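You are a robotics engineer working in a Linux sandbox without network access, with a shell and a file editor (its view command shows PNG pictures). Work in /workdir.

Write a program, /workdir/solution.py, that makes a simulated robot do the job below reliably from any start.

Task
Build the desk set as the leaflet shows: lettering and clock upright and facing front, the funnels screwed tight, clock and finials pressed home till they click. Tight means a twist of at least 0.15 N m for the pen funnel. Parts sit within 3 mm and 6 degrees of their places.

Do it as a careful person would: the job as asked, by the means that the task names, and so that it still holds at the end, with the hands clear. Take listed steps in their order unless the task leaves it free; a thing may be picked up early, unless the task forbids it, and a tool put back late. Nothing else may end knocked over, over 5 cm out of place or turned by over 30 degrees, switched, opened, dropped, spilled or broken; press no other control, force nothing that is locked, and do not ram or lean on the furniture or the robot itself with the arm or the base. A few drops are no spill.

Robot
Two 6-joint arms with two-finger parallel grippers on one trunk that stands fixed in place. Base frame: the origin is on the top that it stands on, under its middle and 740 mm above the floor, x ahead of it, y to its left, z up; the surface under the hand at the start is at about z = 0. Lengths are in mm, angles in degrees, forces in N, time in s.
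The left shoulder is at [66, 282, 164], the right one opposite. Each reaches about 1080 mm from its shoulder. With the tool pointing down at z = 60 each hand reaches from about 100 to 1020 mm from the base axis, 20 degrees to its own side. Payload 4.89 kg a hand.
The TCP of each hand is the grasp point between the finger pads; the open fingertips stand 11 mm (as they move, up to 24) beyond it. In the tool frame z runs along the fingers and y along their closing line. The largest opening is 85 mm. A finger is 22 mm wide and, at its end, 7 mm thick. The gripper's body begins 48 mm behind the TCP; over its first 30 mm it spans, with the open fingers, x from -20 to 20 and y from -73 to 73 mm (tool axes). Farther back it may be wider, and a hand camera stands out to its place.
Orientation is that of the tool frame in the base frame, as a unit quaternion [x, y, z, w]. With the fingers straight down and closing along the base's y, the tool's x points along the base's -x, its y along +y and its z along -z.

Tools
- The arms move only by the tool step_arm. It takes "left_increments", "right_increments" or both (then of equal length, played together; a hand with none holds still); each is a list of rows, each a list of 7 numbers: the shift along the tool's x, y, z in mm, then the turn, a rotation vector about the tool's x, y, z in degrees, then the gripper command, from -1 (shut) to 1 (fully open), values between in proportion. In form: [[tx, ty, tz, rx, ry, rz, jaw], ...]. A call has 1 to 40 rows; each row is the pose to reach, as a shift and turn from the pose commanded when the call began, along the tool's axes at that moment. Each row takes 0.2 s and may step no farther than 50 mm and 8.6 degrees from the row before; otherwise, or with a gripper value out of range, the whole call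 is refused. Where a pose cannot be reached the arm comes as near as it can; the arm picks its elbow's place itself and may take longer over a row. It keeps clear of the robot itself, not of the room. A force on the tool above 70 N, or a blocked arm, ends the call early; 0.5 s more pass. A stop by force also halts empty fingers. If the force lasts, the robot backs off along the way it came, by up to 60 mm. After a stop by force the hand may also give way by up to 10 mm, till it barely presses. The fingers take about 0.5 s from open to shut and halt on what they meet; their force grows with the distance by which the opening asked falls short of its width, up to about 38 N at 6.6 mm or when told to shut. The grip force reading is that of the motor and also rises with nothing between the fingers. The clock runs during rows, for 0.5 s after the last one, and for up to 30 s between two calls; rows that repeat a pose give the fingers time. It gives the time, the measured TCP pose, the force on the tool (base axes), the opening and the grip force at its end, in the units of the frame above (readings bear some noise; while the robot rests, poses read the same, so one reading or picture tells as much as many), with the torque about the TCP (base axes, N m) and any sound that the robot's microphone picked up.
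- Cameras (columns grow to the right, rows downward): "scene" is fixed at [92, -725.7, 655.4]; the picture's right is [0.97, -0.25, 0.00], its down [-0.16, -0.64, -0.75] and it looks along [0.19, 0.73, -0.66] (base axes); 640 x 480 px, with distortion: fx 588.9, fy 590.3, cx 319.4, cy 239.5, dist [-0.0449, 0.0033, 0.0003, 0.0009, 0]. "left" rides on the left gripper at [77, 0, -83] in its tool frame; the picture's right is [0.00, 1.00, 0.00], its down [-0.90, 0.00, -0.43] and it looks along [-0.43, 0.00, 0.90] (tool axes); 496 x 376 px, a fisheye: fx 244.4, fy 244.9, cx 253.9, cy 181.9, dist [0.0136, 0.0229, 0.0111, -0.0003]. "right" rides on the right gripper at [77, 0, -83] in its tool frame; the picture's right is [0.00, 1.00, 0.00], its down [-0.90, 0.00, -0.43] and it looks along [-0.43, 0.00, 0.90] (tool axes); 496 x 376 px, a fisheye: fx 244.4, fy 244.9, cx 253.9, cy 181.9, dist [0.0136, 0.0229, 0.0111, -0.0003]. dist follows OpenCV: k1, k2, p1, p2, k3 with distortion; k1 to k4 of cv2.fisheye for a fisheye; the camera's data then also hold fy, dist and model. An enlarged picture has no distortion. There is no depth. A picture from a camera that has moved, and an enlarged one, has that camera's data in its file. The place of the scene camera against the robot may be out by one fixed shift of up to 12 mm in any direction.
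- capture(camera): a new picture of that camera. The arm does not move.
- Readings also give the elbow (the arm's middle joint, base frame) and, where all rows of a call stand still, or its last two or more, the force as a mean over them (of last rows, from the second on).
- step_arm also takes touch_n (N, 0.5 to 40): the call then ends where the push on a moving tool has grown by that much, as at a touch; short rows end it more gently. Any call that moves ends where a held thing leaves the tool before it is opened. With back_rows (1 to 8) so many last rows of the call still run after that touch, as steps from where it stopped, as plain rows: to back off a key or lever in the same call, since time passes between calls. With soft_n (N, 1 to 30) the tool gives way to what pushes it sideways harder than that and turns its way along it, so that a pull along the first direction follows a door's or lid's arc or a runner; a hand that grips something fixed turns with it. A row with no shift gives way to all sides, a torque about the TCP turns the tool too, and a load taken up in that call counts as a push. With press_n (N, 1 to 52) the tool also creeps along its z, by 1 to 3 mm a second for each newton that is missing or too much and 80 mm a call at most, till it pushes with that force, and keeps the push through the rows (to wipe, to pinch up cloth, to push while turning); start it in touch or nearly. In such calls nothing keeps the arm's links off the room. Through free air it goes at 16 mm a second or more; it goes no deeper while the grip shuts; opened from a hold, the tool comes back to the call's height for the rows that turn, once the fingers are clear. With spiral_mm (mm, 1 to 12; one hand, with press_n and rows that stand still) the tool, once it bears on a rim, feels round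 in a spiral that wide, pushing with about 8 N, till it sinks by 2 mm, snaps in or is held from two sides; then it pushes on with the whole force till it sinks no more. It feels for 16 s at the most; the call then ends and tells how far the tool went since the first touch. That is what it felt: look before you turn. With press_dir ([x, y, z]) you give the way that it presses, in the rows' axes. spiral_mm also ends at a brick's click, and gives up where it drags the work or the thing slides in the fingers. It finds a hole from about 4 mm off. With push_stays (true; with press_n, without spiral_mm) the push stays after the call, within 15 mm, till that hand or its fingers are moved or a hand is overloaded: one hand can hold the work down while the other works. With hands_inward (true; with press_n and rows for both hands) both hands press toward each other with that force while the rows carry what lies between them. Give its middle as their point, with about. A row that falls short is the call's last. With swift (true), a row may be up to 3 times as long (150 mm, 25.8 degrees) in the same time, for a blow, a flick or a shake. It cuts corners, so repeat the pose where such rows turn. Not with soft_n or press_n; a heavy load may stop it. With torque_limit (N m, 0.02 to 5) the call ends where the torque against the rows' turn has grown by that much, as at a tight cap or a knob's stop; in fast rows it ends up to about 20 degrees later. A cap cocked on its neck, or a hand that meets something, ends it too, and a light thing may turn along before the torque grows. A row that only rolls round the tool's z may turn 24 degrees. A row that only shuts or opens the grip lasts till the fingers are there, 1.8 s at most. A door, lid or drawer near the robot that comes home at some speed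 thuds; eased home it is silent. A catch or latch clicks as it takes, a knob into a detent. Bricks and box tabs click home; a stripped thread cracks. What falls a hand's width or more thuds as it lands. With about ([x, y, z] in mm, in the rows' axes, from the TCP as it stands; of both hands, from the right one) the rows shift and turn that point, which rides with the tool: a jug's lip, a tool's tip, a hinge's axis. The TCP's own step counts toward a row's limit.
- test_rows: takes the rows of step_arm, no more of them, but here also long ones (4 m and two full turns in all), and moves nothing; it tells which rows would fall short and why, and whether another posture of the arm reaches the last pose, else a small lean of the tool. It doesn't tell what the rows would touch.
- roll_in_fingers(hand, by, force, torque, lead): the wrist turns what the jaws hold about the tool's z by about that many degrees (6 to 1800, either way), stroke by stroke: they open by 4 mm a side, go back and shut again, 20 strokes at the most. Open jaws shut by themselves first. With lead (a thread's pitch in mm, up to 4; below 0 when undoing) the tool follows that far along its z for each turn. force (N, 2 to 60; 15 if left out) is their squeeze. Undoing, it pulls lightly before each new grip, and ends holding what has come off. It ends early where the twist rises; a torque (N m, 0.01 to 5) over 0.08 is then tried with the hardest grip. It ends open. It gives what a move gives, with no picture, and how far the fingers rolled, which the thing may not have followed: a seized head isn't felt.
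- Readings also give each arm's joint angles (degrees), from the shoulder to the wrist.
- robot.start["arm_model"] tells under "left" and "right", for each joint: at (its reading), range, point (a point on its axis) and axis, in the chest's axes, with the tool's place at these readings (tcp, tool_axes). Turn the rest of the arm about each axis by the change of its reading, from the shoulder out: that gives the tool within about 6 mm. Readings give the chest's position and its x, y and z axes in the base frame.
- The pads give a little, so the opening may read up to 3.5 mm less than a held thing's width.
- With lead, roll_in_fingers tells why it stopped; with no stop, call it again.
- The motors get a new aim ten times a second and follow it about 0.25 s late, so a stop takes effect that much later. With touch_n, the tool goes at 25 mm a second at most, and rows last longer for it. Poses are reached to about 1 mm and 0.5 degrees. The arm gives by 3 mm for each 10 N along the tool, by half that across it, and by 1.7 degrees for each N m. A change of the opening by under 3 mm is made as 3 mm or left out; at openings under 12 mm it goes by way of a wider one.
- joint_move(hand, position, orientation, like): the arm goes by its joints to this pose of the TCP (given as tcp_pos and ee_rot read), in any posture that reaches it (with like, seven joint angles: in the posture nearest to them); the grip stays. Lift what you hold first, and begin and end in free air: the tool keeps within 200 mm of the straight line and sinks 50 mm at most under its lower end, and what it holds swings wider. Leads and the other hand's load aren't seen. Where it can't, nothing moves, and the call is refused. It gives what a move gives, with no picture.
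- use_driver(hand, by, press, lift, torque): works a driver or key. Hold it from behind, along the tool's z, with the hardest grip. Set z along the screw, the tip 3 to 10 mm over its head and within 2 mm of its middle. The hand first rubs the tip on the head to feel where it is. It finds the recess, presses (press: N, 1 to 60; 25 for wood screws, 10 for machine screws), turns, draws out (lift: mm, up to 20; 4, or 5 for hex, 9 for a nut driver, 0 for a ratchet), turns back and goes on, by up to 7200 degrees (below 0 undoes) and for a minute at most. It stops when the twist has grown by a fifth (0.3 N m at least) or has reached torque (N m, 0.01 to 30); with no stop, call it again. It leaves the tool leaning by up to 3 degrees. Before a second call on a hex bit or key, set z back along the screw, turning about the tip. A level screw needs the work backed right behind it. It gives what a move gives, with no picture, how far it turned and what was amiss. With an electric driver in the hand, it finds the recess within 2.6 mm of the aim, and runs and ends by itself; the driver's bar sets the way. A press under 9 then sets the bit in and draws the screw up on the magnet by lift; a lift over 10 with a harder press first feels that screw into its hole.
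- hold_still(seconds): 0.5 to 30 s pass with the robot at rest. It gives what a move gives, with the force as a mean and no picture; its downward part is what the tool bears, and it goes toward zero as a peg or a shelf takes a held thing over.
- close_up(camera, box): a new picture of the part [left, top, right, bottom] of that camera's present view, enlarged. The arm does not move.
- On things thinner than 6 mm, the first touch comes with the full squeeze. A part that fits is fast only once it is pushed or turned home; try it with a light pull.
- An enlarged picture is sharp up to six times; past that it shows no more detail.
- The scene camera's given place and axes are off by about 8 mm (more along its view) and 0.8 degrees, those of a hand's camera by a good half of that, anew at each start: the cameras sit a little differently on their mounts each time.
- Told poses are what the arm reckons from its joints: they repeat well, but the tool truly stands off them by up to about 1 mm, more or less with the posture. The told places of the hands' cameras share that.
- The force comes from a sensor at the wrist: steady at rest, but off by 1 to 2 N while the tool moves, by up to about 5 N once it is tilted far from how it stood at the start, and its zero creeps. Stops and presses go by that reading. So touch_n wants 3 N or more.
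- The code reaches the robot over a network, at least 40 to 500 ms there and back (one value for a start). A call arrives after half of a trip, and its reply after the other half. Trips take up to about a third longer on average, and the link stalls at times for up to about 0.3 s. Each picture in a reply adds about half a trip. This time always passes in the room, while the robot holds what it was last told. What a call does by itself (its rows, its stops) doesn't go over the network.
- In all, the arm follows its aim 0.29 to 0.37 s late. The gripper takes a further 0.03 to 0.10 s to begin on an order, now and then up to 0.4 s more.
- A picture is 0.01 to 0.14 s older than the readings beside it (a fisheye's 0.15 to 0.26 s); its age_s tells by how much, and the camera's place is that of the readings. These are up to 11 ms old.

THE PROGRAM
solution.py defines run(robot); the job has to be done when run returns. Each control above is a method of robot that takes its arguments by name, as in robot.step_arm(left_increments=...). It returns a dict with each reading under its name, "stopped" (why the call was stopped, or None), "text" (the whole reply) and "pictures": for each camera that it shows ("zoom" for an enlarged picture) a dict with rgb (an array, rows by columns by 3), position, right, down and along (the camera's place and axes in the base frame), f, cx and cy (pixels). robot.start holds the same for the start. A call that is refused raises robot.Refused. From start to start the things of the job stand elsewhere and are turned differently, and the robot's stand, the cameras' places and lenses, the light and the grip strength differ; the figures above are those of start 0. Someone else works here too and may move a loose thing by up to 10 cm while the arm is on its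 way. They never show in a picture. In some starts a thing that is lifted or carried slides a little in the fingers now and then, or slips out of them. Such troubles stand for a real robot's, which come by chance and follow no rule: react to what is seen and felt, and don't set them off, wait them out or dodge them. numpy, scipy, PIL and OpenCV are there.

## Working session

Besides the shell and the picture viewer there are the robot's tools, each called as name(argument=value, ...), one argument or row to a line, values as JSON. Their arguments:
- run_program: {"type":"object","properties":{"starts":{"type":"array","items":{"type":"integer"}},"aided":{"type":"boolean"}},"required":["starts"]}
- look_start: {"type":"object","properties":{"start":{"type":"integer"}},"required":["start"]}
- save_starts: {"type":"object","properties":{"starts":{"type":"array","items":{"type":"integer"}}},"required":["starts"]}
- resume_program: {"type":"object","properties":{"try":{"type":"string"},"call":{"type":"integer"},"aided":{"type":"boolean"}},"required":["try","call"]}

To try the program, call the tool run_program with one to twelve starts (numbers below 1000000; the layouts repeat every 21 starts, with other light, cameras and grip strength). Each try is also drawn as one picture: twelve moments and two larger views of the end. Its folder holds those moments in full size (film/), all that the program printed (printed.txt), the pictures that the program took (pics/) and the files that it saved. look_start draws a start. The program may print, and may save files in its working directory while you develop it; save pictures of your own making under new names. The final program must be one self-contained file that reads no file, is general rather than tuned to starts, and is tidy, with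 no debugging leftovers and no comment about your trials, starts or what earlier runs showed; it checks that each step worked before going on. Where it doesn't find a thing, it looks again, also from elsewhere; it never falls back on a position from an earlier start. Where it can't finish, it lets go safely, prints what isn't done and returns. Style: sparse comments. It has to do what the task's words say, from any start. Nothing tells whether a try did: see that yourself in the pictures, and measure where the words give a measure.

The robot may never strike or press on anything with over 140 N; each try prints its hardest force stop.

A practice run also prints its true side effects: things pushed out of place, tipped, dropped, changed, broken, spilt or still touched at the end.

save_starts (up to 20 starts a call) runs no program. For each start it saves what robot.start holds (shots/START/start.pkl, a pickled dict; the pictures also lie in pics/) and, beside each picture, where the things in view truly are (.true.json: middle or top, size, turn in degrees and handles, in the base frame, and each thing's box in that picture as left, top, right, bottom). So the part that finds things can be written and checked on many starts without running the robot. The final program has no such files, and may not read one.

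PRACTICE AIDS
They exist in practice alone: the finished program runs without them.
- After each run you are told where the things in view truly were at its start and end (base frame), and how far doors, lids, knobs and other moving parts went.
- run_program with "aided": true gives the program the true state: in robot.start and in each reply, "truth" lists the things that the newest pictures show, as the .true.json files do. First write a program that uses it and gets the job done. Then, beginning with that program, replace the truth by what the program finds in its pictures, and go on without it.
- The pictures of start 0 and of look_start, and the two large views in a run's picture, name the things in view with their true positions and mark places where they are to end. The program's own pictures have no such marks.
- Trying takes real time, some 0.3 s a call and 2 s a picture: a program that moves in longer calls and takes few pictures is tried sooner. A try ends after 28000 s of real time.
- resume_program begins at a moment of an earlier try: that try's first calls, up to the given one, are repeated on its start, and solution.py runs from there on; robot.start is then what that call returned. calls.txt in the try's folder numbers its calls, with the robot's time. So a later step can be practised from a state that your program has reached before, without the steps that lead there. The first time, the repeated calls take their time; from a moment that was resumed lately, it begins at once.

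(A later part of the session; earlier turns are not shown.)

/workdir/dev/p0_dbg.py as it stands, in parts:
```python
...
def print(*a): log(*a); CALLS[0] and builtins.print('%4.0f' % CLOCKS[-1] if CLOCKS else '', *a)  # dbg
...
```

```bash
cd /workdir; cat runs/054_start69/printed.txt | head -80; ls runs/054_start69
```

```text
 177 depth -0.6 (33,) tip 0.78 width 33.5 grip 0.2 F 0.5 then 33.5 1.0 None
 191 depth 0.3 (33,) tip -0.52 width 33.5 grip 0.9 F 3.0 then 33.5 1.0 None
 204 depth 1.3 (33,) tip -1.42 width 33.5 grip 1.1 F 5.7 then 33.5 1.0 None
 218 depth 2.5 (33,) tip -1.62 width 33.5 grip 0.5 F 7.9 then 33.5 1.0 None
 231 depth -0.6 (31.5,) tip 0.68 width 31.7 grip 0.1 F 2.1 then 31.7 1.0 None
 245 depth 0.3 (31.5,) tip -1.12 width 32.0 grip 0.5 F 6.0 then 31.7 1.0 None
 256 depth 1.3 (31.5,) tip -1.52 width 29.9 grip 4.3 F 8.6 then 31.7 1.0 stopped in row 4 (left hand): 
 269 depth 2.5 (31.5,) tip -1.62 width 32.4 grip 2.8 F 9.7 then 31.7 1.0 None
 284 depth -0.6 (37, 32.5) tip 0.88 width 32.8 grip 0.2 F 2.9 then 32.8 1.0 None
 299 depth 0.3 (37, 32.5) tip -0.52 width 32.8 grip 0.1 F 4.4 then 32.8 1.0 None
 314 depth 1.3 (37, 32.5) tip -1.52 width 32.8 grip 1.0 F 6.8 then 32.4 1.0 None
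 326 depth 2.5 (37, 32.5) tip -1.32 width 30.2 grip 6.3 F 11.0 then 32.8 1.0 stopped in row 4 (left hand): 
 338 depth -0.6 (36, 0) tip -0.32 width 0.0 grip 30.0 F 5.5 then 0.0 1.0 stopped in row 4 (left hand): 
 351 depth 0.3 (36, 0) tip -0.42 width 0.0 grip 29.6 F 8.2 then 0.0 1.0 stopped in row 4 (left hand): 
 364 depth 1.3 (36, 0) tip -1.02 width 0.0 grip 30.2 F 12.9 then 0.0 1.0 stopped in row 4 (left hand): 
 377 depth 2.5 (36, 0) tip -1.22 width 0.0 grip 29.8 F 14.0 then 0.0 1.0 stopped in row 5 (left hand): 
 391 depth -0.6 (33,) tip 0.38 width 33.5 grip 0.2 F 0.3 then 33.5 1.0 None
 405 depth 0.3 (33,) tip -0.22 width 33.5 grip 0.1 F 1.7 then 33.5 1.0 None
 418 depth 1.3 (33,) tip -1.32 width 33.5 grip 1.3 F 5.3 then 33.5 1.0 None
 432 depth 2.5 (33,) tip -1.32 width 33.8 grip 1.3 F 7.0 then 33.5 1.0 None
 445 depth -0.6 (31.5,) tip 0.08 width 32.0 grip 1.4 F 2.6 then 31.7 1.0 None
 458 depth 0.3 (31.5,) tip -0.52 width 31.7 grip 1.0 F 3.9 then 31.7 1.0 None
 472 depth 1.3 (31.5,) tip -0.72 width 31.7 grip 1.2 F 7.1 then 31.7 1.0 None
 482 depth 2.5 (31.5,) tip -1.32 width 29.2 grip 5.5 F 11.3 then 31.7 1.0 stopped in row 4 (left hand): 
 498 depth -0.6 (37, 32.5) tip 0.48 width 32.8 grip 0.3 F 1.8 then 32.8 1.0 None
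 513 depth 0.3 (37, 32.5) tip -0.32 width 32.8 grip 0.1 F 3.0 then 32.8 1.0 None
 525 depth 1.3 (37, 32.5) tip -1.32 width 29.5 grip 5.0 F 7.5 then 32.4 1.0 stopped in row 4 (left hand): 
 540 depth 2.5 (37, 32.5) tip -1.32 width 32.8 grip 3.4 F 8.8 then 32.0 1.0 None
 552 depth -0.6 (36, 0) tip 0.68 width 0.0 grip 29.9 F 4.2 then 0.0 1.0 stopped in row 4 (left hand): 
 565 depth 0.3 (36, 0) tip -0.62 width 0.0 grip 30.2 F 7.6 then 0.0 1.0 stopped in row 4 (left hand): 
 578 depth 1.3 (36, 0) tip -1.42 width 0.0 grip 29.8 F 11.0 then 0.0 1.0 stopped in row 4 (left hand): 
 590 depth 2.5 (36, 0) tip -0.22 width 0.0 grip 30.1 F 7.7 then 0.0 1.0 stopped in row 4 (left hand): 
calls.txt
film
film.png
log.txt
pics
printed.txt
solution.py
x.pkl
```

View /workdir/runs/054_start69/film.png

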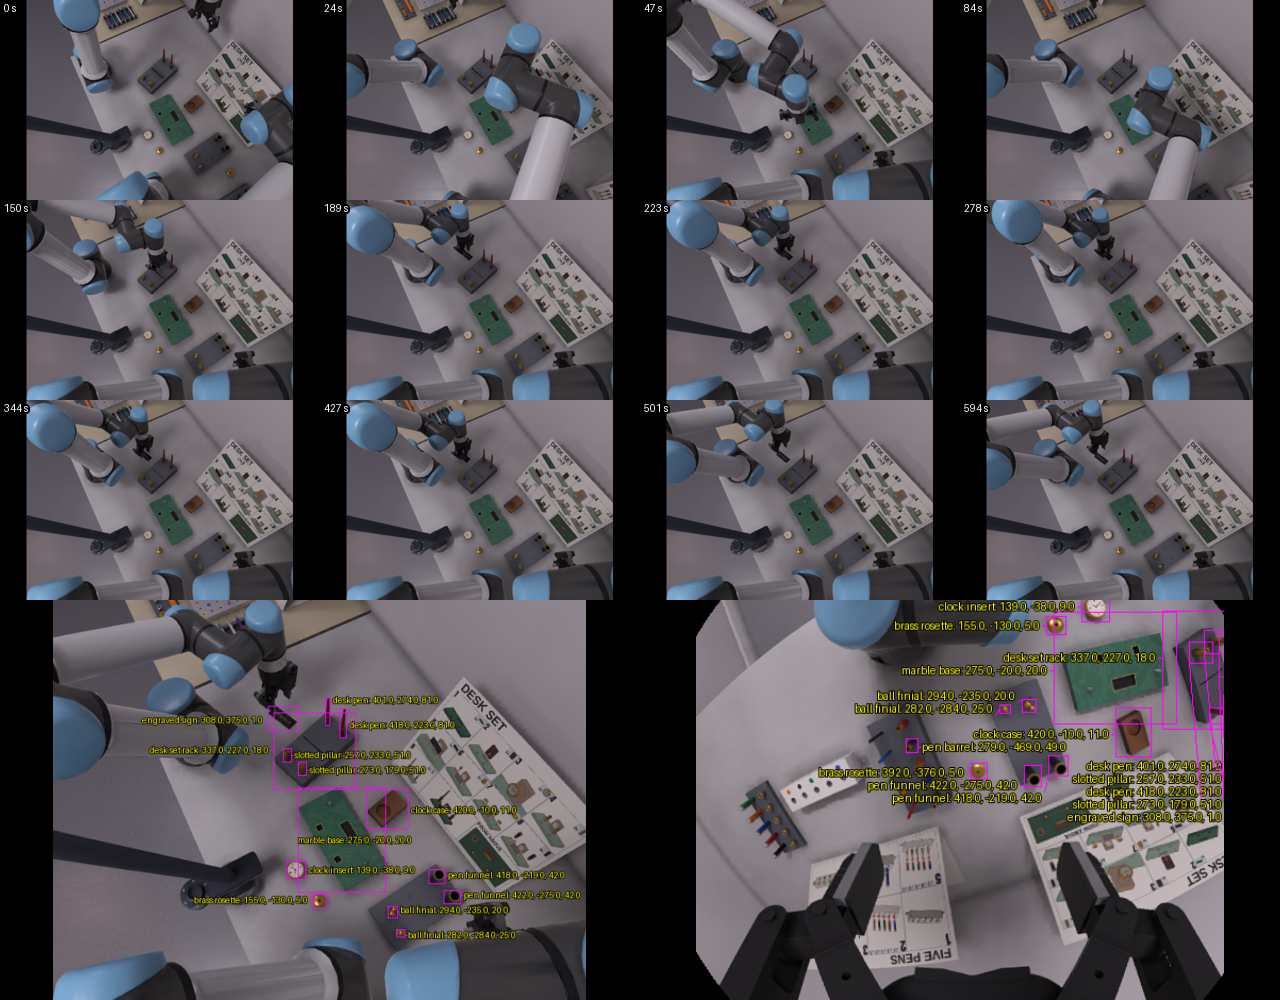

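```bash
cd /workdir; ls runs/054_start69/pics | tail -50; sed -n 60,140p runs/054_start69/calls.txt | cut -c1-200
```

```text
288_zoom.json
288_zoom.png
291_zoom.json
291_zoom.png
297_zoom.json
297_zoom.png
300_zoom.json
300_zoom.png
307_zoom.json
307_zoom.png
310_zoom.json
310_zoom.png
316_zoom.json
316_zoom.png
320_zoom.json
320_zoom.png
325_zoom.json
325_zoom.png
328_zoom.json
328_zoom.png
335_zoom.json
335_zoom.png
339_zoom.json
339_zoom.png
346_zoom.json
346_zoom.png
349_zoom.json
349_zoom.png
355_zoom.json
355_zoom.png
359_zoom.json
359_zoom.png
366_zoom.json
366_zoom.png
369_zoom.json
369_zoom.png
375_zoom.json
375_zoom.png
379_zoom.json
379_zoom.png
385_zoom.json
385_zoom.png
388_zoom.json
388_zoom.png
394_zoom.json
394_zoom.png
397_zoom.json
397_zoom.png
404_zoom.json
404_zoom.png
60 140.8 s step_arm
61 140.9 s close_up
62 143.2 s step_arm
63 143.4 s close_up
64 149.9 s step_arm
65 150.1 s close_up
66 150.5 s test_rows
67 152.1 s step_arm
68 154.4 s step_arm
69 156.0 s step_arm
70 158.6 s step_arm
71 161.4 s step_arm
72 163.0 s step_arm
73 164.6 s step_arm
74 167.2 s step_arm
75 167.4 s close_up
76 169.2 s step_arm
77 171.4 s step_arm
78 173.0 s step_arm
79 175.2 s step_arm
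80 177.4 s step_arm
81 177.6 s close_up
82 179.3 s step_arm
83 180.8 s step_arm
84 180.9 s close_up
85 182.7 s step_arm
86 184.9 s step_arm
87 186.5 s step_arm
88 188.7 s step_arm
89 190.9 s step_arm
90 191.1 s close_up
91 192.8 s step_arm
92 194.2 s step_arm
93 194.4 s close_up
94 196.2 s step_arm
95 198.4 s step_arm
96 200.0 s step_arm
97 202.2 s step_arm
98 204.4 s step_arm
99 204.6 s close_up
100 206.3 s step_arm
101 207.7 s step_arm
102 207.9 s close_up
103 209.6 s step_arm
104 211.8 s step_arm
105 213.5 s step_arm
106 215.7 s step_arm
107 217.9 s step_arm
108 218.1 s close_up
109 219.8 s step_arm
110 221.2 s step_arm
111 221.4 s close_up
112 223.1 s step_arm
113 225.1 s step_arm
114 226.8 s step_arm
115 229.0 s step_arm
116 231.2 s step_arm
117 231.4 s close_up
118 233.1 s step_arm
119 234.5 s step_arm
120 234.7 s close_up
121 236.4 s step_arm
122 238.6 s step_arm
123 240.3 s step_arm
124 242.5 s step_arm
125 244.7 s step_arm
126 244.9 s close_up
127 246.6 s step_arm
128 248.0 s step_arm
129 248.2 s close_up
130 249.9 s step_arm
131 252.2 s step_arm
132 254.2 s step_arm
133 255.5 s step_arm
134 255.6 s close_up
135 257.4 s step_arm
136 259.0 s step_arm
137 259.2 s close_up
138 260.9 s step_arm
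139 263.1 s step_arm
140 264.7 s step_arm
```

```bash
cd /workdir; python3 - <<'E'
from PIL import Image
import glob
fs=sorted(glob.glob('runs/054_start69/pics/*_zoom.png'))
fs=[f for f in fs if int(f.split('/')[-1][:3])>=75][:12]
W=330
im=Image.new('RGB',(W*4,W*3))
for i,f in enumerate(fs):
    im.paste(Image.open(f).resize((W,W)),(W*(i%4),W*(i//4)))
im.save('/tmp/o.png')
print(fs)
E
grep -n "def edgewise" -B3 -A25 dev/p4_kinds.py; grep -n "^SIGN" -B25 -A12 dev/p4_kinds.py
```

```text
['runs/054_start69/pics/075_zoom.png', 'runs/054_start69/pics/077_zoom.png', 'runs/054_start69/pics/080_zoom.png', 'runs/054_start69/pics/092_zoom.png', 'runs/054_start69/pics/099_zoom.png', 'runs/054_start69/pics/102_zoom.png', 'runs/054_start69/pics/109_zoom.png', 'runs/054_start69/pics/112_zoom.png', 'runs/054_start69/pics/119_zoom.png', 'runs/054_start69/pics/122_zoom.png', 'runs/054_start69/pics/129_zoom.png', 'runs/054_start69/pics/132_zoom.png']
84-                   for depth in depths for roll in (90, 270) for tilt in (0, 20, -20, 35, -35, 50, -50)])
85-
86-
87:def edgewise(rest):
88-    """Grips on the long edges of the lying sign."""
89-    straight = [Grip((x, 0, 1), 34, 0.55, roll, cost=abs(x) / 2) for x in (0, 20, -20) for roll in (0, 180)]
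90-    return placed(inv(rest), straight + [corner_grip(0.45, 34, roll, tilt, abs(tilt))
91-                                         for roll in (0, 180) for tilt in (15, -15, 35, -35)])
92-
93-
94-def tipped(rest, back):
95-    """The lean of the lying sign once its top edge is raised, and moved so far back."""
96-    return inv(rest) @ shift(0, 17 - back, 19.5) @ turn(X, 33) @ shift(y=-17) @ rest
97-
98-
99-def prying(rest):
100-    """Grips on the faces of the sign as it lies with its top edge over a ledge: the lower finger tips it up."""
101-    grips = [Grip((0, 0, 30), 2, 4, roll) for roll in (0, 180)]
102-    for grip in grips:
103-        grip.lean, grip.spares = tipped(rest, 17.2), (55,)
104-    return grips
105-
106-
107-class Kind:
108-    """What a thing looks like, the room it takes, how it may rest, and how it is held to fit it or to turn it.
109-
110-    release is how much wider the fingers open to leave it in its place.
111-    """
112-
216-             [rod(22.5, 0, 17)], ups=(Z, -Z), release=21,
217-             grips=[corner_grip(8.8, 45, 90 + roll, tilt, abs(tilt - 50) / 5 + abs(roll) / 4)
218-                    for roll in (0, 22, -22, 45, -45, 58, -58) for tilt in (35, 42, 50, 57, 63)],
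219-             turning=[Grip((0, 0, 12), 45, 8, roll) for roll in ANY_ROLL] + leaning(2, 45, (20, -20, 35))
220-             + face_down(17, 45))
221-CLOCK_IN_CASE = shift(0, -3.5, 60) @ turn(X, 90)
222-CASED_CLOCK = Kind('cased clock', [WOOD, PALE],
223-                   [CASE.pieces[0],
224-                    *[Piece(p.colour, apply(CLOCK_IN_CASE, p.points), p.layer, -Y if p.layer else None,
225-                            against=p.against) for p in CLOCK.pieces[1:]]],
226-                   CASE.blocks + [(CLOCK_IN_CASE @ T, half) for T, half in CLOCK.blocks], ups=(-Y, Z, X),
227-                   grips=CASE.grips, turning=[grip for grip in CASE.turning if grip.width > 45])
228-PILLAR = Kind('pillar', [GOLD],
229-              [Piece(GOLD, cuboid((-6.9, -6.9, 0), (6.9, 6.9, 52))),
230-               Piece(GOLD, plate(0, 0, 52, 6.9, 6.9), 1, Z, mark=True),
231-               Piece(GOLD, plate(4.95, 0, 52, 1.95, 1.38), 2, Z, mark=True),
232-               Piece(GOLD, cuboid((6.9, -1.38, 17), (6.9, 1.38, 52)), 2, X, trust=0.5, mark=True),
233-               Piece(GOLD, lathe((2.8, 52), (2.8, 56.2), (1.55, 58)), 3)],
234-              [block((-7, -7, 0), (7, 7, 52)), rod(2.8, 52, 58)],
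235-              ups=(Z, X), twins=[turn(Z, a) for a in (90, 180, 270)],
236-              grips=[Grip((0, 0, 42), 14, 10, roll, cost=2 * (roll % 180 > 0)) for roll in SQUARE],
237-              turning=slantwise(14, (36,), (6,), SQUARE) + crosswise(14, (27, 14, 40), (5,), SQUARE))
238-FACE_UP = shift(0, -17, 1) @ turn(X, -90)
239-FACE_DOWN = FACE_UP @ turn(Z, 180)
240-PRY_FACE_UP, PRY_FACE_DOWN = prying(FACE_UP), prying(FACE_DOWN)
241:SIGN = Kind('sign', [DARK],
242-            [Piece(PLAIN, cuboid((-42.5, -1, 0), (42.5, 1, 34))),
243-             Piece(DARK, cuboid((-42.5, -1, 0), (42.5, -1, 34)), 1, -Y),
244-             Piece(PLAIN, plate(0, 0, 34, 42.5, 1), 2, Z)],
245-            ups=(-Y,), twins=HALF_TURNS, release=4,
246-            grips=[Grip((0, 0, 27), 2, 8, roll) for roll in (0, 180)],
247-            turning=edgewise(FACE_UP) + edgewise(FACE_DOWN) + PRY_FACE_DOWN)
248-FINIAL = Kind('finial', [GOLD],
249-              [Piece(GOLD, lathe((8, 0), (8, 8.85), (3.6, 11.3))), Piece(GOLD, ball(7.45, 17.4))],
250-              [rod(8, 0, 25)], ups=(Z, (1, 0, -0.05)),
251-              grips=[Grip((0, 0, 6), 16, 4, roll) for roll in ANY_ROLL],
252-              turning=slantwise(16, (16.5, 19), (6.6, 5)) + crosswise(16, (11, 3, 20), (5.5, 2.5))
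253-              + endwise(12.4, 25, (6, 3)) + leaning(1, 16, (20, -20, 35)))
```

View /tmp/o.png

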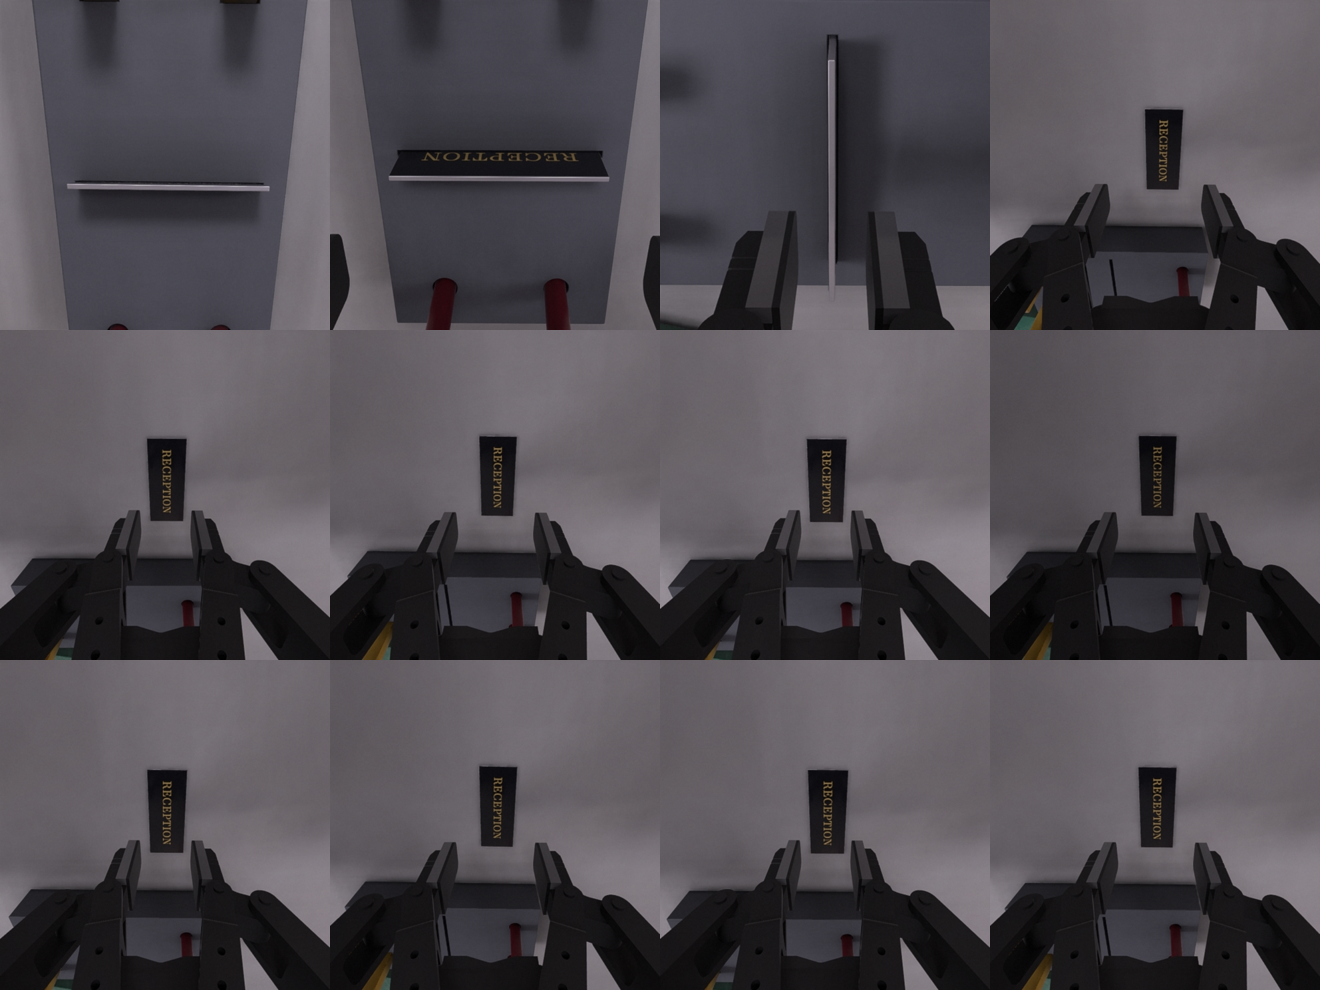

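```bash
cd /workdir; sed -n 1,106p dev/p4_kinds.py; cat dev/p2_arm.py
```

```text
# ---------------------------------------------------------------- the things
# A part's origin is the middle of its foot, z is up and -y is its front. The clock's z points out of its dial.

class Piece:
    """A convex part of a thing or, with a face, a flat patch. Higher layers lie on top; marks tell twins apart."""

    def __init__(self, colour, points, layer=0, face=None, trust=1.0, against=None, mark=False):
        self.colour, self.points, self.layer, self.face = colour, np.array(points, float), layer, face
        self.middle, self.trust, self.against, self.mark = self.points.mean(0), trust, against, mark


def lathe(*profile, sides=40):
    rim = np.array([heading(a) for a in np.arange(sides) * 360 / sides])
    return np.vstack([r * rim + z * Z for r, z in profile])


def ball(radius, z):
    return lathe(*[(radius * np.cos(a), z + radius * np.sin(a)) for a in np.linspace(-1.5, 1.5, 17)], sides=28)


def cuboid(low, high):
    return np.unique(np.array(list(itertools.product(*zip(low, high))), float), axis=0)


def plate(x, y, z, half_x, half_y):
    return cuboid((x - half_x, y - half_y, z), (x + half_x, y + half_y, z))


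class Grip:
    """The tool's pose in a part's frame: the fingers close across the point, and their tips stand beyond it."""

    def __init__(self, point, width, beyond, roll, tilt=0, aside=0.0, cost=0.0):
        self.tool = frame(point) @ turn(Z, roll) @ turn(Y, tilt) @ DOWN @ shift(aside, 0, beyond - tip(width))
        self.point, self.width, self.cost = np.array(point, float), width, cost
        self.lean, self.spares = np.eye(4), (16, 9)


def corner_grip(z, width, roll, tilt, cost=0.0):
    """A slanting grip whose pads reach down the part's axis to this height with a corner."""
    return Grip(z * Z, width, 0, roll, tilt, 11 * np.sign(tilt), cost)


def placed(T, grips):
    for grip in grips:
        grip.tool, grip.point = T @ grip.tool, apply(T, grip.point)
    return grips


def upended(height, grips):
    return placed(shift(z=height) @ turn(Y, 180), grips)


def slantwise(width, heights, depths, rolls=(0, 180, 10, 190, -10, 170), cost=0.0):
    """Grips that suit a part both lying and standing: the pads' corners reach so deep past its axis when it lies."""
    return [Grip(z * Z - np.sign(tilt) * depth * heading(roll), width, 0, roll, tilt, -11 * np.sign(tilt),
                 cost + abs(z - heights[0]) / 3 + 2 * (depths[0] - depth) + abs(wrap(roll, 90)))
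            for z in heights for depth in depths for roll in rolls for tilt in (35, 45, 55, -35, -45)]


def crosswise(width, heights, depths, rolls=(0, 180, 10, 190, -10, 170)):
    """Grips that carry a lying part as it lies."""
    return [Grip((0, 0, z), width, beyond, roll, side * tilt,
                 cost=abs(z - heights[0]) / 2 + 2 * (depths[0] - beyond) + abs(wrap(roll, 90)) / 2 + abs(tilt - 90) / 4)
            for z in heights for beyond in depths for roll in rolls for side in (1, -1) for tilt in (90, 70, 110, 130)]


def leaning(z, width, tilts):
    """Grips on a standing round part that has no room straight above it."""
    return [corner_grip(z, width, roll, tilt, abs(tilt) / 5) for roll in range(0, 360, 20) for tilt in tilts]


def face_down(height, width):
    """Grips on a disc that lies on its face: slanting ones turn it over, straight ones carry it as it lies."""
    return upended(height, leaning(0.9, width, (60, 53, -42))
                   + [Grip((0, 0, 5), width, 4, roll) for roll in range(0, 360, 30)])


def endwise(middle, length, depths):
    """Grips on both ends of a lying part."""
    return placed(shift(z=middle) @ turn(Y, 90),
                  [corner_grip(-depth, length, roll, tilt, 15 - depth + abs(tilt) / 5)
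                   for depth in depths for roll in (90, 270) for tilt in (0, 20, -20, 35, -35, 50, -50)])


def edgewise(rest):
    """Grips on the long edges of the lying sign."""
    straight = [Grip((x, 0, 1), 34, 0.55, roll, cost=abs(x) / 2) for x in (0, 20, -20) for roll in (0, 180)]
    return placed(inv(rest), straight + [corner_grip(0.45, 34, roll, tilt, abs(tilt))
                                         for roll in (0, 180) for tilt in (15, -15, 35, -35)])


def tipped(rest, back):
    """The lean of the lying sign once its top edge is raised, and moved so far back."""
    return inv(rest) @ shift(0, 17 - back, 19.5) @ turn(X, 33) @ shift(y=-17) @ rest


def prying(rest):
    """Grips on the faces of the sign as it lies with its top edge over a ledge: the lower finger tips it up."""
    grips = [Grip((0, 0, 30), 2, 4, roll) for roll in (0, 180)]
    for grip in grips:
        grip.lean, grip.spares = tipped(rest, 17.2), (55,)
    return grips




# ---------------------------------------------------------------- arm model

OPEN, EMPTY = 85.0, 0.8
JOINT_RANGE = np.array([[-165, 165], [-90, 107], [12, 161], [-61, 268], [12, 165], [-172, 172]], float)
LENS = frame((76.7, 0, -82.9), np.c_[[0, 1, 0], [-0.9027, 0, -0.4302], [-0.4302, 0, 0.9027]])
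LENS[:3, :3] = Rotation.from_matrix(LENS[:3, :3]).as_matrix()


def tip(width):
    """How far the fingertips stand beyond the TCP at this opening."""
    return np.sqrt(57.15 ** 2 - (width / 2 - 5.7) ** 2) - 32.7


def beads(a, b, radius, n):
    return np.c_[np.linspace(a, b, n), np.full(n, radius)]


def finger_beads(width):
    """Spheres that fill both fingers and their links, in the tool frame."""
    y, t = width / 2, tip(width)
    knuckle = np.array([0, y + 22.5 + 31 * (1 - width / OPEN) * (1 - 0.1 * width / OPEN) - 4,
                        t - 95 + 6 * (1 - width / OPEN)])
    side = [beads((x, y + 3.6, t - 3.6), (x, y + 3.6, t - 35), 3.6, 8) for x in (-7.4, 0, 7.4)]
    side += [beads((x, y + 0.6, t - 0.6), (x, y + 4.4, t - 0.6), 0.6, 2) for x in (-10.5, 10.5)]
    side += [beads((0, y + 5.5, t - 12), (0, y + 6, t - 36), 5.5, 5)]
    for x in (-7, 7):
        side += [beads((x, y + 8, t - 45), (x, y + 25, t - 50), 7.5, 3),
                 beads((x, y + 25, t - 50), knuckle + (x, 0, 0), 7.5, 6),
                 beads((x * 1.8, y + 6, t - 47), (x * 1.8, 13, -77), 7, 6)]
    side = np.vstack(side)
    return np.vstack([side, side * [1, -1, 1, 1]])


PALM = np.vstack([beads((0, 0, -66), (0, 0, -66), 20, 1), beads((0, -26, -84), (0, 26, -84), 22, 4),
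                  beads((0, 0, -118), (0, 0, -150), 43, 3), beads((-41, 0, -90), (-41, 0, -108), 20, 2),
                  beads((82, -3, -96), (82, 3, -96), 22, 2), beads((45, 0, -118), (66, 0, -108), 13, 3)])


def link_beads():
    """Spheres round the arm as weights on its foot, elbow, wrist and four axes, with their radii."""
    foot, elbow, wrist, up, n, a, z = np.eye(7)
    w = wrist + 134 * n
    upper = [beads(foot - 160 * up, foot - 160 * up, 77, 1), beads(foot - 110 * up, foot + 10 * up, 62, 4),
             beads(foot + 50 * n, foot + 155 * n, 63, 4), beads(foot + 138 * n, elbow + 138 * n, 53, 12)]
    fore = [beads(elbow + 150 * n, elbow + 10 * n, 62, 4), beads(elbow + 7 * n, wrist + 7 * n, 44, 12)]
    hand = [beads(wrist - 10 * n, w, 45, 5), beads(w - 25 * a, w + 100 * a, 45, 5),
            beads(w + 100 * a - 25 * z, w + 100 * a + 90 * z, 44, 5)]
    return np.vstack(upper + fore + hand)


LINKS = link_beads()
UPPER, FORE, WRIST = slice(0, 21), slice(21, 37), slice(37, 52)
# Against the room the forearm counts as thicker, most of all at its square end.
BULK = np.outer(np.r_[np.zeros(25), np.full(11, 10), 38, np.full(15, 2)], (0, 0, 0, 1))


def dot(a, b):
    return np.sum(a * b, axis=-1, keepdims=True)


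def level_axes(q1):
    return (np.concatenate(v, -1) for v in ([np.cos(q1), np.sin(q1), 0 * q1], [-np.sin(q1), np.cos(q1), 0 * q1]))


class Arm:
    """Kinematics of one arm, for single poses or stacks; the left arm is the right one's mirror image."""

    def __init__(self, foot):
        self.foot = np.array([foot[0], -abs(foot[1]), 164.0])
        self.mirror = np.array([1, -np.sign(foot[1]), 1.0])

    def chain(self, q):
        q1, q2, q3, q4, q5, q6 = np.split(np.radians(q), 6, axis=-1)
        u, n = level_axes(q1)
        elbow = self.foot + 425 * (np.sin(q2) * u + np.cos(q2) * Z)
        wrist = elbow + 392 * (np.sin(q2 + q3) * u + np.cos(q2 + q3) * Z)
        pitch = q2 + q3 - q4
        a = np.cos(pitch) * u - np.sin(pitch) * Z
        z = -np.sin(q5) * (np.cos(pitch) * Z + np.sin(pitch) * u) + np.cos(q5) * n
        x = -a * np.cos(q6) - np.cross(z, a) * np.sin(q6)
        return np.stack([self.foot + 0 * n, elbow, wrist, Z + 0 * n, n, a, z, x], -2) * self.mirror

    def pose(self, q):
        _, _, wrist, _, n, a, z, x = np.moveaxis(self.chain(q), -2, 0)
        T = np.zeros(x.shape[:-1] + (4, 4))
        T[..., :3, :], T[..., 3, 3] = np.stack([x, np.cross(z, x), z, wrist + 134 * n + 100 * a + 242 * z], -1), 1
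        return T

    def joints(self, T):
        """The elbow-up joint angles for tool poses; NaN where they are out of range."""
        x, z = T[..., :3, 0] * self.mirror, T[..., :3, 2] * self.mirror
        w = T[..., :3, 3] * self.mirror - 242 * z - self.foot
        reach = np.maximum(np.hypot(w[..., :1], w[..., 1:2]), 135)
        q1 = np.arctan2(w[..., 1:2], w[..., :1]) - np.arcsin(134 / reach)
        u, n = level_axes(q1)
        a = unit(np.cross(z, n))
        r, h = dot(w - 100 * a, u), dot(w - 100 * a, Z)
        bend = np.clip((r * r + h * h - 425 ** 2 - 392 ** 2) / (2 * 425 * 392), -1, 1)
        q3 = np.arccos(bend)
        q2 = np.arctan2(r, h) - np.arctan2(392 * np.sin(q3), 425 + 392 * bend)
        q = np.degrees(np.concatenate([q1, q2, q3, q2 + q3 - np.arctan2(-dot(a, Z), dot(a, u)),
                                       np.arccos(np.clip(dot(z, n), -1, 1)),
                                       np.arctan2(-dot(x, np.cross(z, a)), -dot(x, a))], -1))
        q[..., 0], q[..., 3] = wrap(q[..., 0]), wrap(q[..., 3] - 103) + 103
        fine = np.all((q >= JOINT_RANGE[:, 0]) & (q <= JOINT_RANGE[:, 1]), axis=-1, keepdims=True) & (reach > 150)
        return np.where(fine, q, np.nan)

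    def links(self, q):
        return with_radii(LINKS[:, :7] @ self.chain(q)[..., :7, :], LINKS[:, 7])


def with_radii(centres, radii):
    return np.concatenate([centres, np.broadcast_to(radii[:, None], centres.shape[:-1] + (1,))], -1)


def carried(T, spheres):
    return with_radii(spheres[:, :3] @ np.swapaxes(T[..., :3, :3], -1, -2) + T[..., None, :3, 3], spheres[:, 3])


def gap_between(a, b):
    """The least distance between two sets of spheres, or between each pair of two stacks of sets."""
    p, q = a[..., :3], np.swapaxes(b[..., :3], -1, -2)
    d = np.sqrt(np.abs(dot(p, p) + np.sum(q * q, axis=-2, keepdims=True) - 2 * p @ q))
    return (d - a[..., 3:] - b[..., None, :, 3]).min((-1, -2))


def block(low, high, T=np.eye(4)):
    low, high = np.array(low, float), np.array(high, float)
    return T @ frame((low + high) / 2), (high - low) / 2


def rod(radius, low, high, x=0.0, y=0.0):
    return shift(x, y, (low + high) / 2), np.array([radius, (high - low) / 2])


def block_gap(blocks, spheres, far=60.0):
    """The least distance, up to far, from blocks and rods to a set of spheres or to each set of a stack."""
    flat = spheres.reshape(-1, 4)
    centres, least = np.ascontiguousarray(flat[:, :3].T), np.full(len(flat), far)
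    low, high = (flat[:, :3] - flat[:, 3:]).min(0) - far, (flat[:, :3] + flat[:, 3:]).max(0) + far
    for T, half in blocks:
        extent = np.abs(T[:3, :3]) @ half[[0, -2, -1]]
        if np.all((T[:3, 3] + extent > low) & (T[:3, 3] - extent < high)):
            d = np.abs(T[:3, :3].T @ (centres - T[:3, 3:]))
            d = (d if len(half) == 3 else np.array([np.hypot(d[0], d[1]), d[2]])) - half[:, None]
            distance = np.sqrt((np.maximum(d, 0) ** 2).sum(0)) + np.minimum(d.max(0), 0)
            least = np.minimum(least, distance - flat[:, 3])
    return least.reshape(spheres.shape[:-1]).min(-1)


TRUNK = [block((-50, -50, 0), (50, 50, 92)), block((-130, -28, 85), (68, 28, 114)),
         block((-26, -26, 0), (26, 26, 1100), shift(z=100) @ turn(Y, -15))]
TABLE, WALL = block((-2000, -2000, -500), (2000, 2000, 0)), block((685, -2000, 0), (2000, 2000, 2000))


class Hand:
    """One arm's controls and readings."""

    def __init__(self, robot, name):
        self.robot, self.name = robot, name
        self.arm = Arm(robot.start['arm_model'][name]['point'][0])
        self.optics = robot.start['pictures'][name]
        self.reply, self.sounds = robot.start, ''
        self.lens, self.calibrated, self.mounts, self.white = LENS.copy(), False, [], None
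        self.asked, self.held, self.refused = OPEN, None, []

    def read(self, what):
        return np.array(self.reply[f'{self.name}_{what}'], float)

    @property
    def T(self):
        return frame(self.read('tcp_pos'), Rotation.from_quat(self.read('ee_rot')).as_matrix())

    @property
    def width(self):
        return float(self.read('gripper_width'))

    @property
    def q(self):
        return np.delete(self.read('joint angles'), 2)

    def rows(self, poses, width):
        jaw, here = float(np.clip(width / 42.5 - 1, -1, 1)), inv(self.T)
        return {f'{self.name}_increments': [[*map(float, untwist(here @ P)), jaw] for P in poses]}

    def note(self, reply):
        self.reply = reply
        CLOCKS.append(reply['t'])  # dbg
        for k in set(reply) - set(self.robot.start) - {'stopped'}:  # dbg
            if not any(w in k for w in ('joints allow', 'mean force', 'stopped in row', 'stops so far', 'hardest press')): log('    reply', k, str(reply[k])[:150])  # dbg
        if any('out of reach' in k for k in reply): balk(self, reply)  # dbg
        if any('leant' in k or 'hardest' in k for k in reply) and not hasattr(self, 'told'): self.told = print('LEANT', [k for k in reply if 'leant' in k], self.q.round(1).tolist())  # dbg
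        self.sounds += ' '.join(str(v) for k, v in reply.items() if 'sound' in k or 'hear' in k)
        return reply['stopped'] or next((k for k in reply if 'out of reach' in k), None)

    def balks(self, reply, poses):
        """Whether the reply tells of a pose that the arm can't take; its posture is avoided from then on."""
        words = next((v for k, v in reply.items() if 'out of reach' in k or 'fall short' in k), None)
        if words:
            q = self.arm.joints(poses[int(re.search(r'\d+', words)[0]) - 1])
            self.refused += [q] * bool(np.isfinite(q).all())
            log('    balks', self.name, q.round(1).tolist(), words[:90])  # dbg
        return bool(words)

    def reaches(self, *poses):
        poses = [P for A, B in zip([self.T, *poses], poses) for P in line(A, B, 15.0)]
        return not self.balks(self.robot.test_rows(**self.rows(poses, self.asked)), poses)

    def play(self, poses, width=None, **options):
        """Runs through the poses; returns why it stopped early, or None."""
        self.asked = self.asked if width is None else width
        poses = poses if options else poses + poses[-1:] * 2
        while poses:
            poses = [P for A, B in zip([self.T, *poses], poses) for P in line(A, B, 48.0, 7.6)]
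            n, here = 1, inv(self.T)
            while n < min(40, len(poses)) and np.linalg.norm(rotvec(here @ poses[n])) < 95:
                n += 1
            why = self.note(self.robot.step_arm(**self.rows(poses[:n], self.asked), **options))
            if self.held and (self.width < EMPTY or 'left the tool' in (why or '')):
                raise Trouble(f'the {self.held.thing.kind.name} slipped')
            if self.balks(self.reply, poses) or why:
                return why
            poses = poses[n:]
        return None

    def move(self, goal, width=None, step=44.0, **options):
        return self.play(line(self.T, goal, step), width, **options)

    def jaws(self, width):
        self.play([self.T], width)
        return self.width
```

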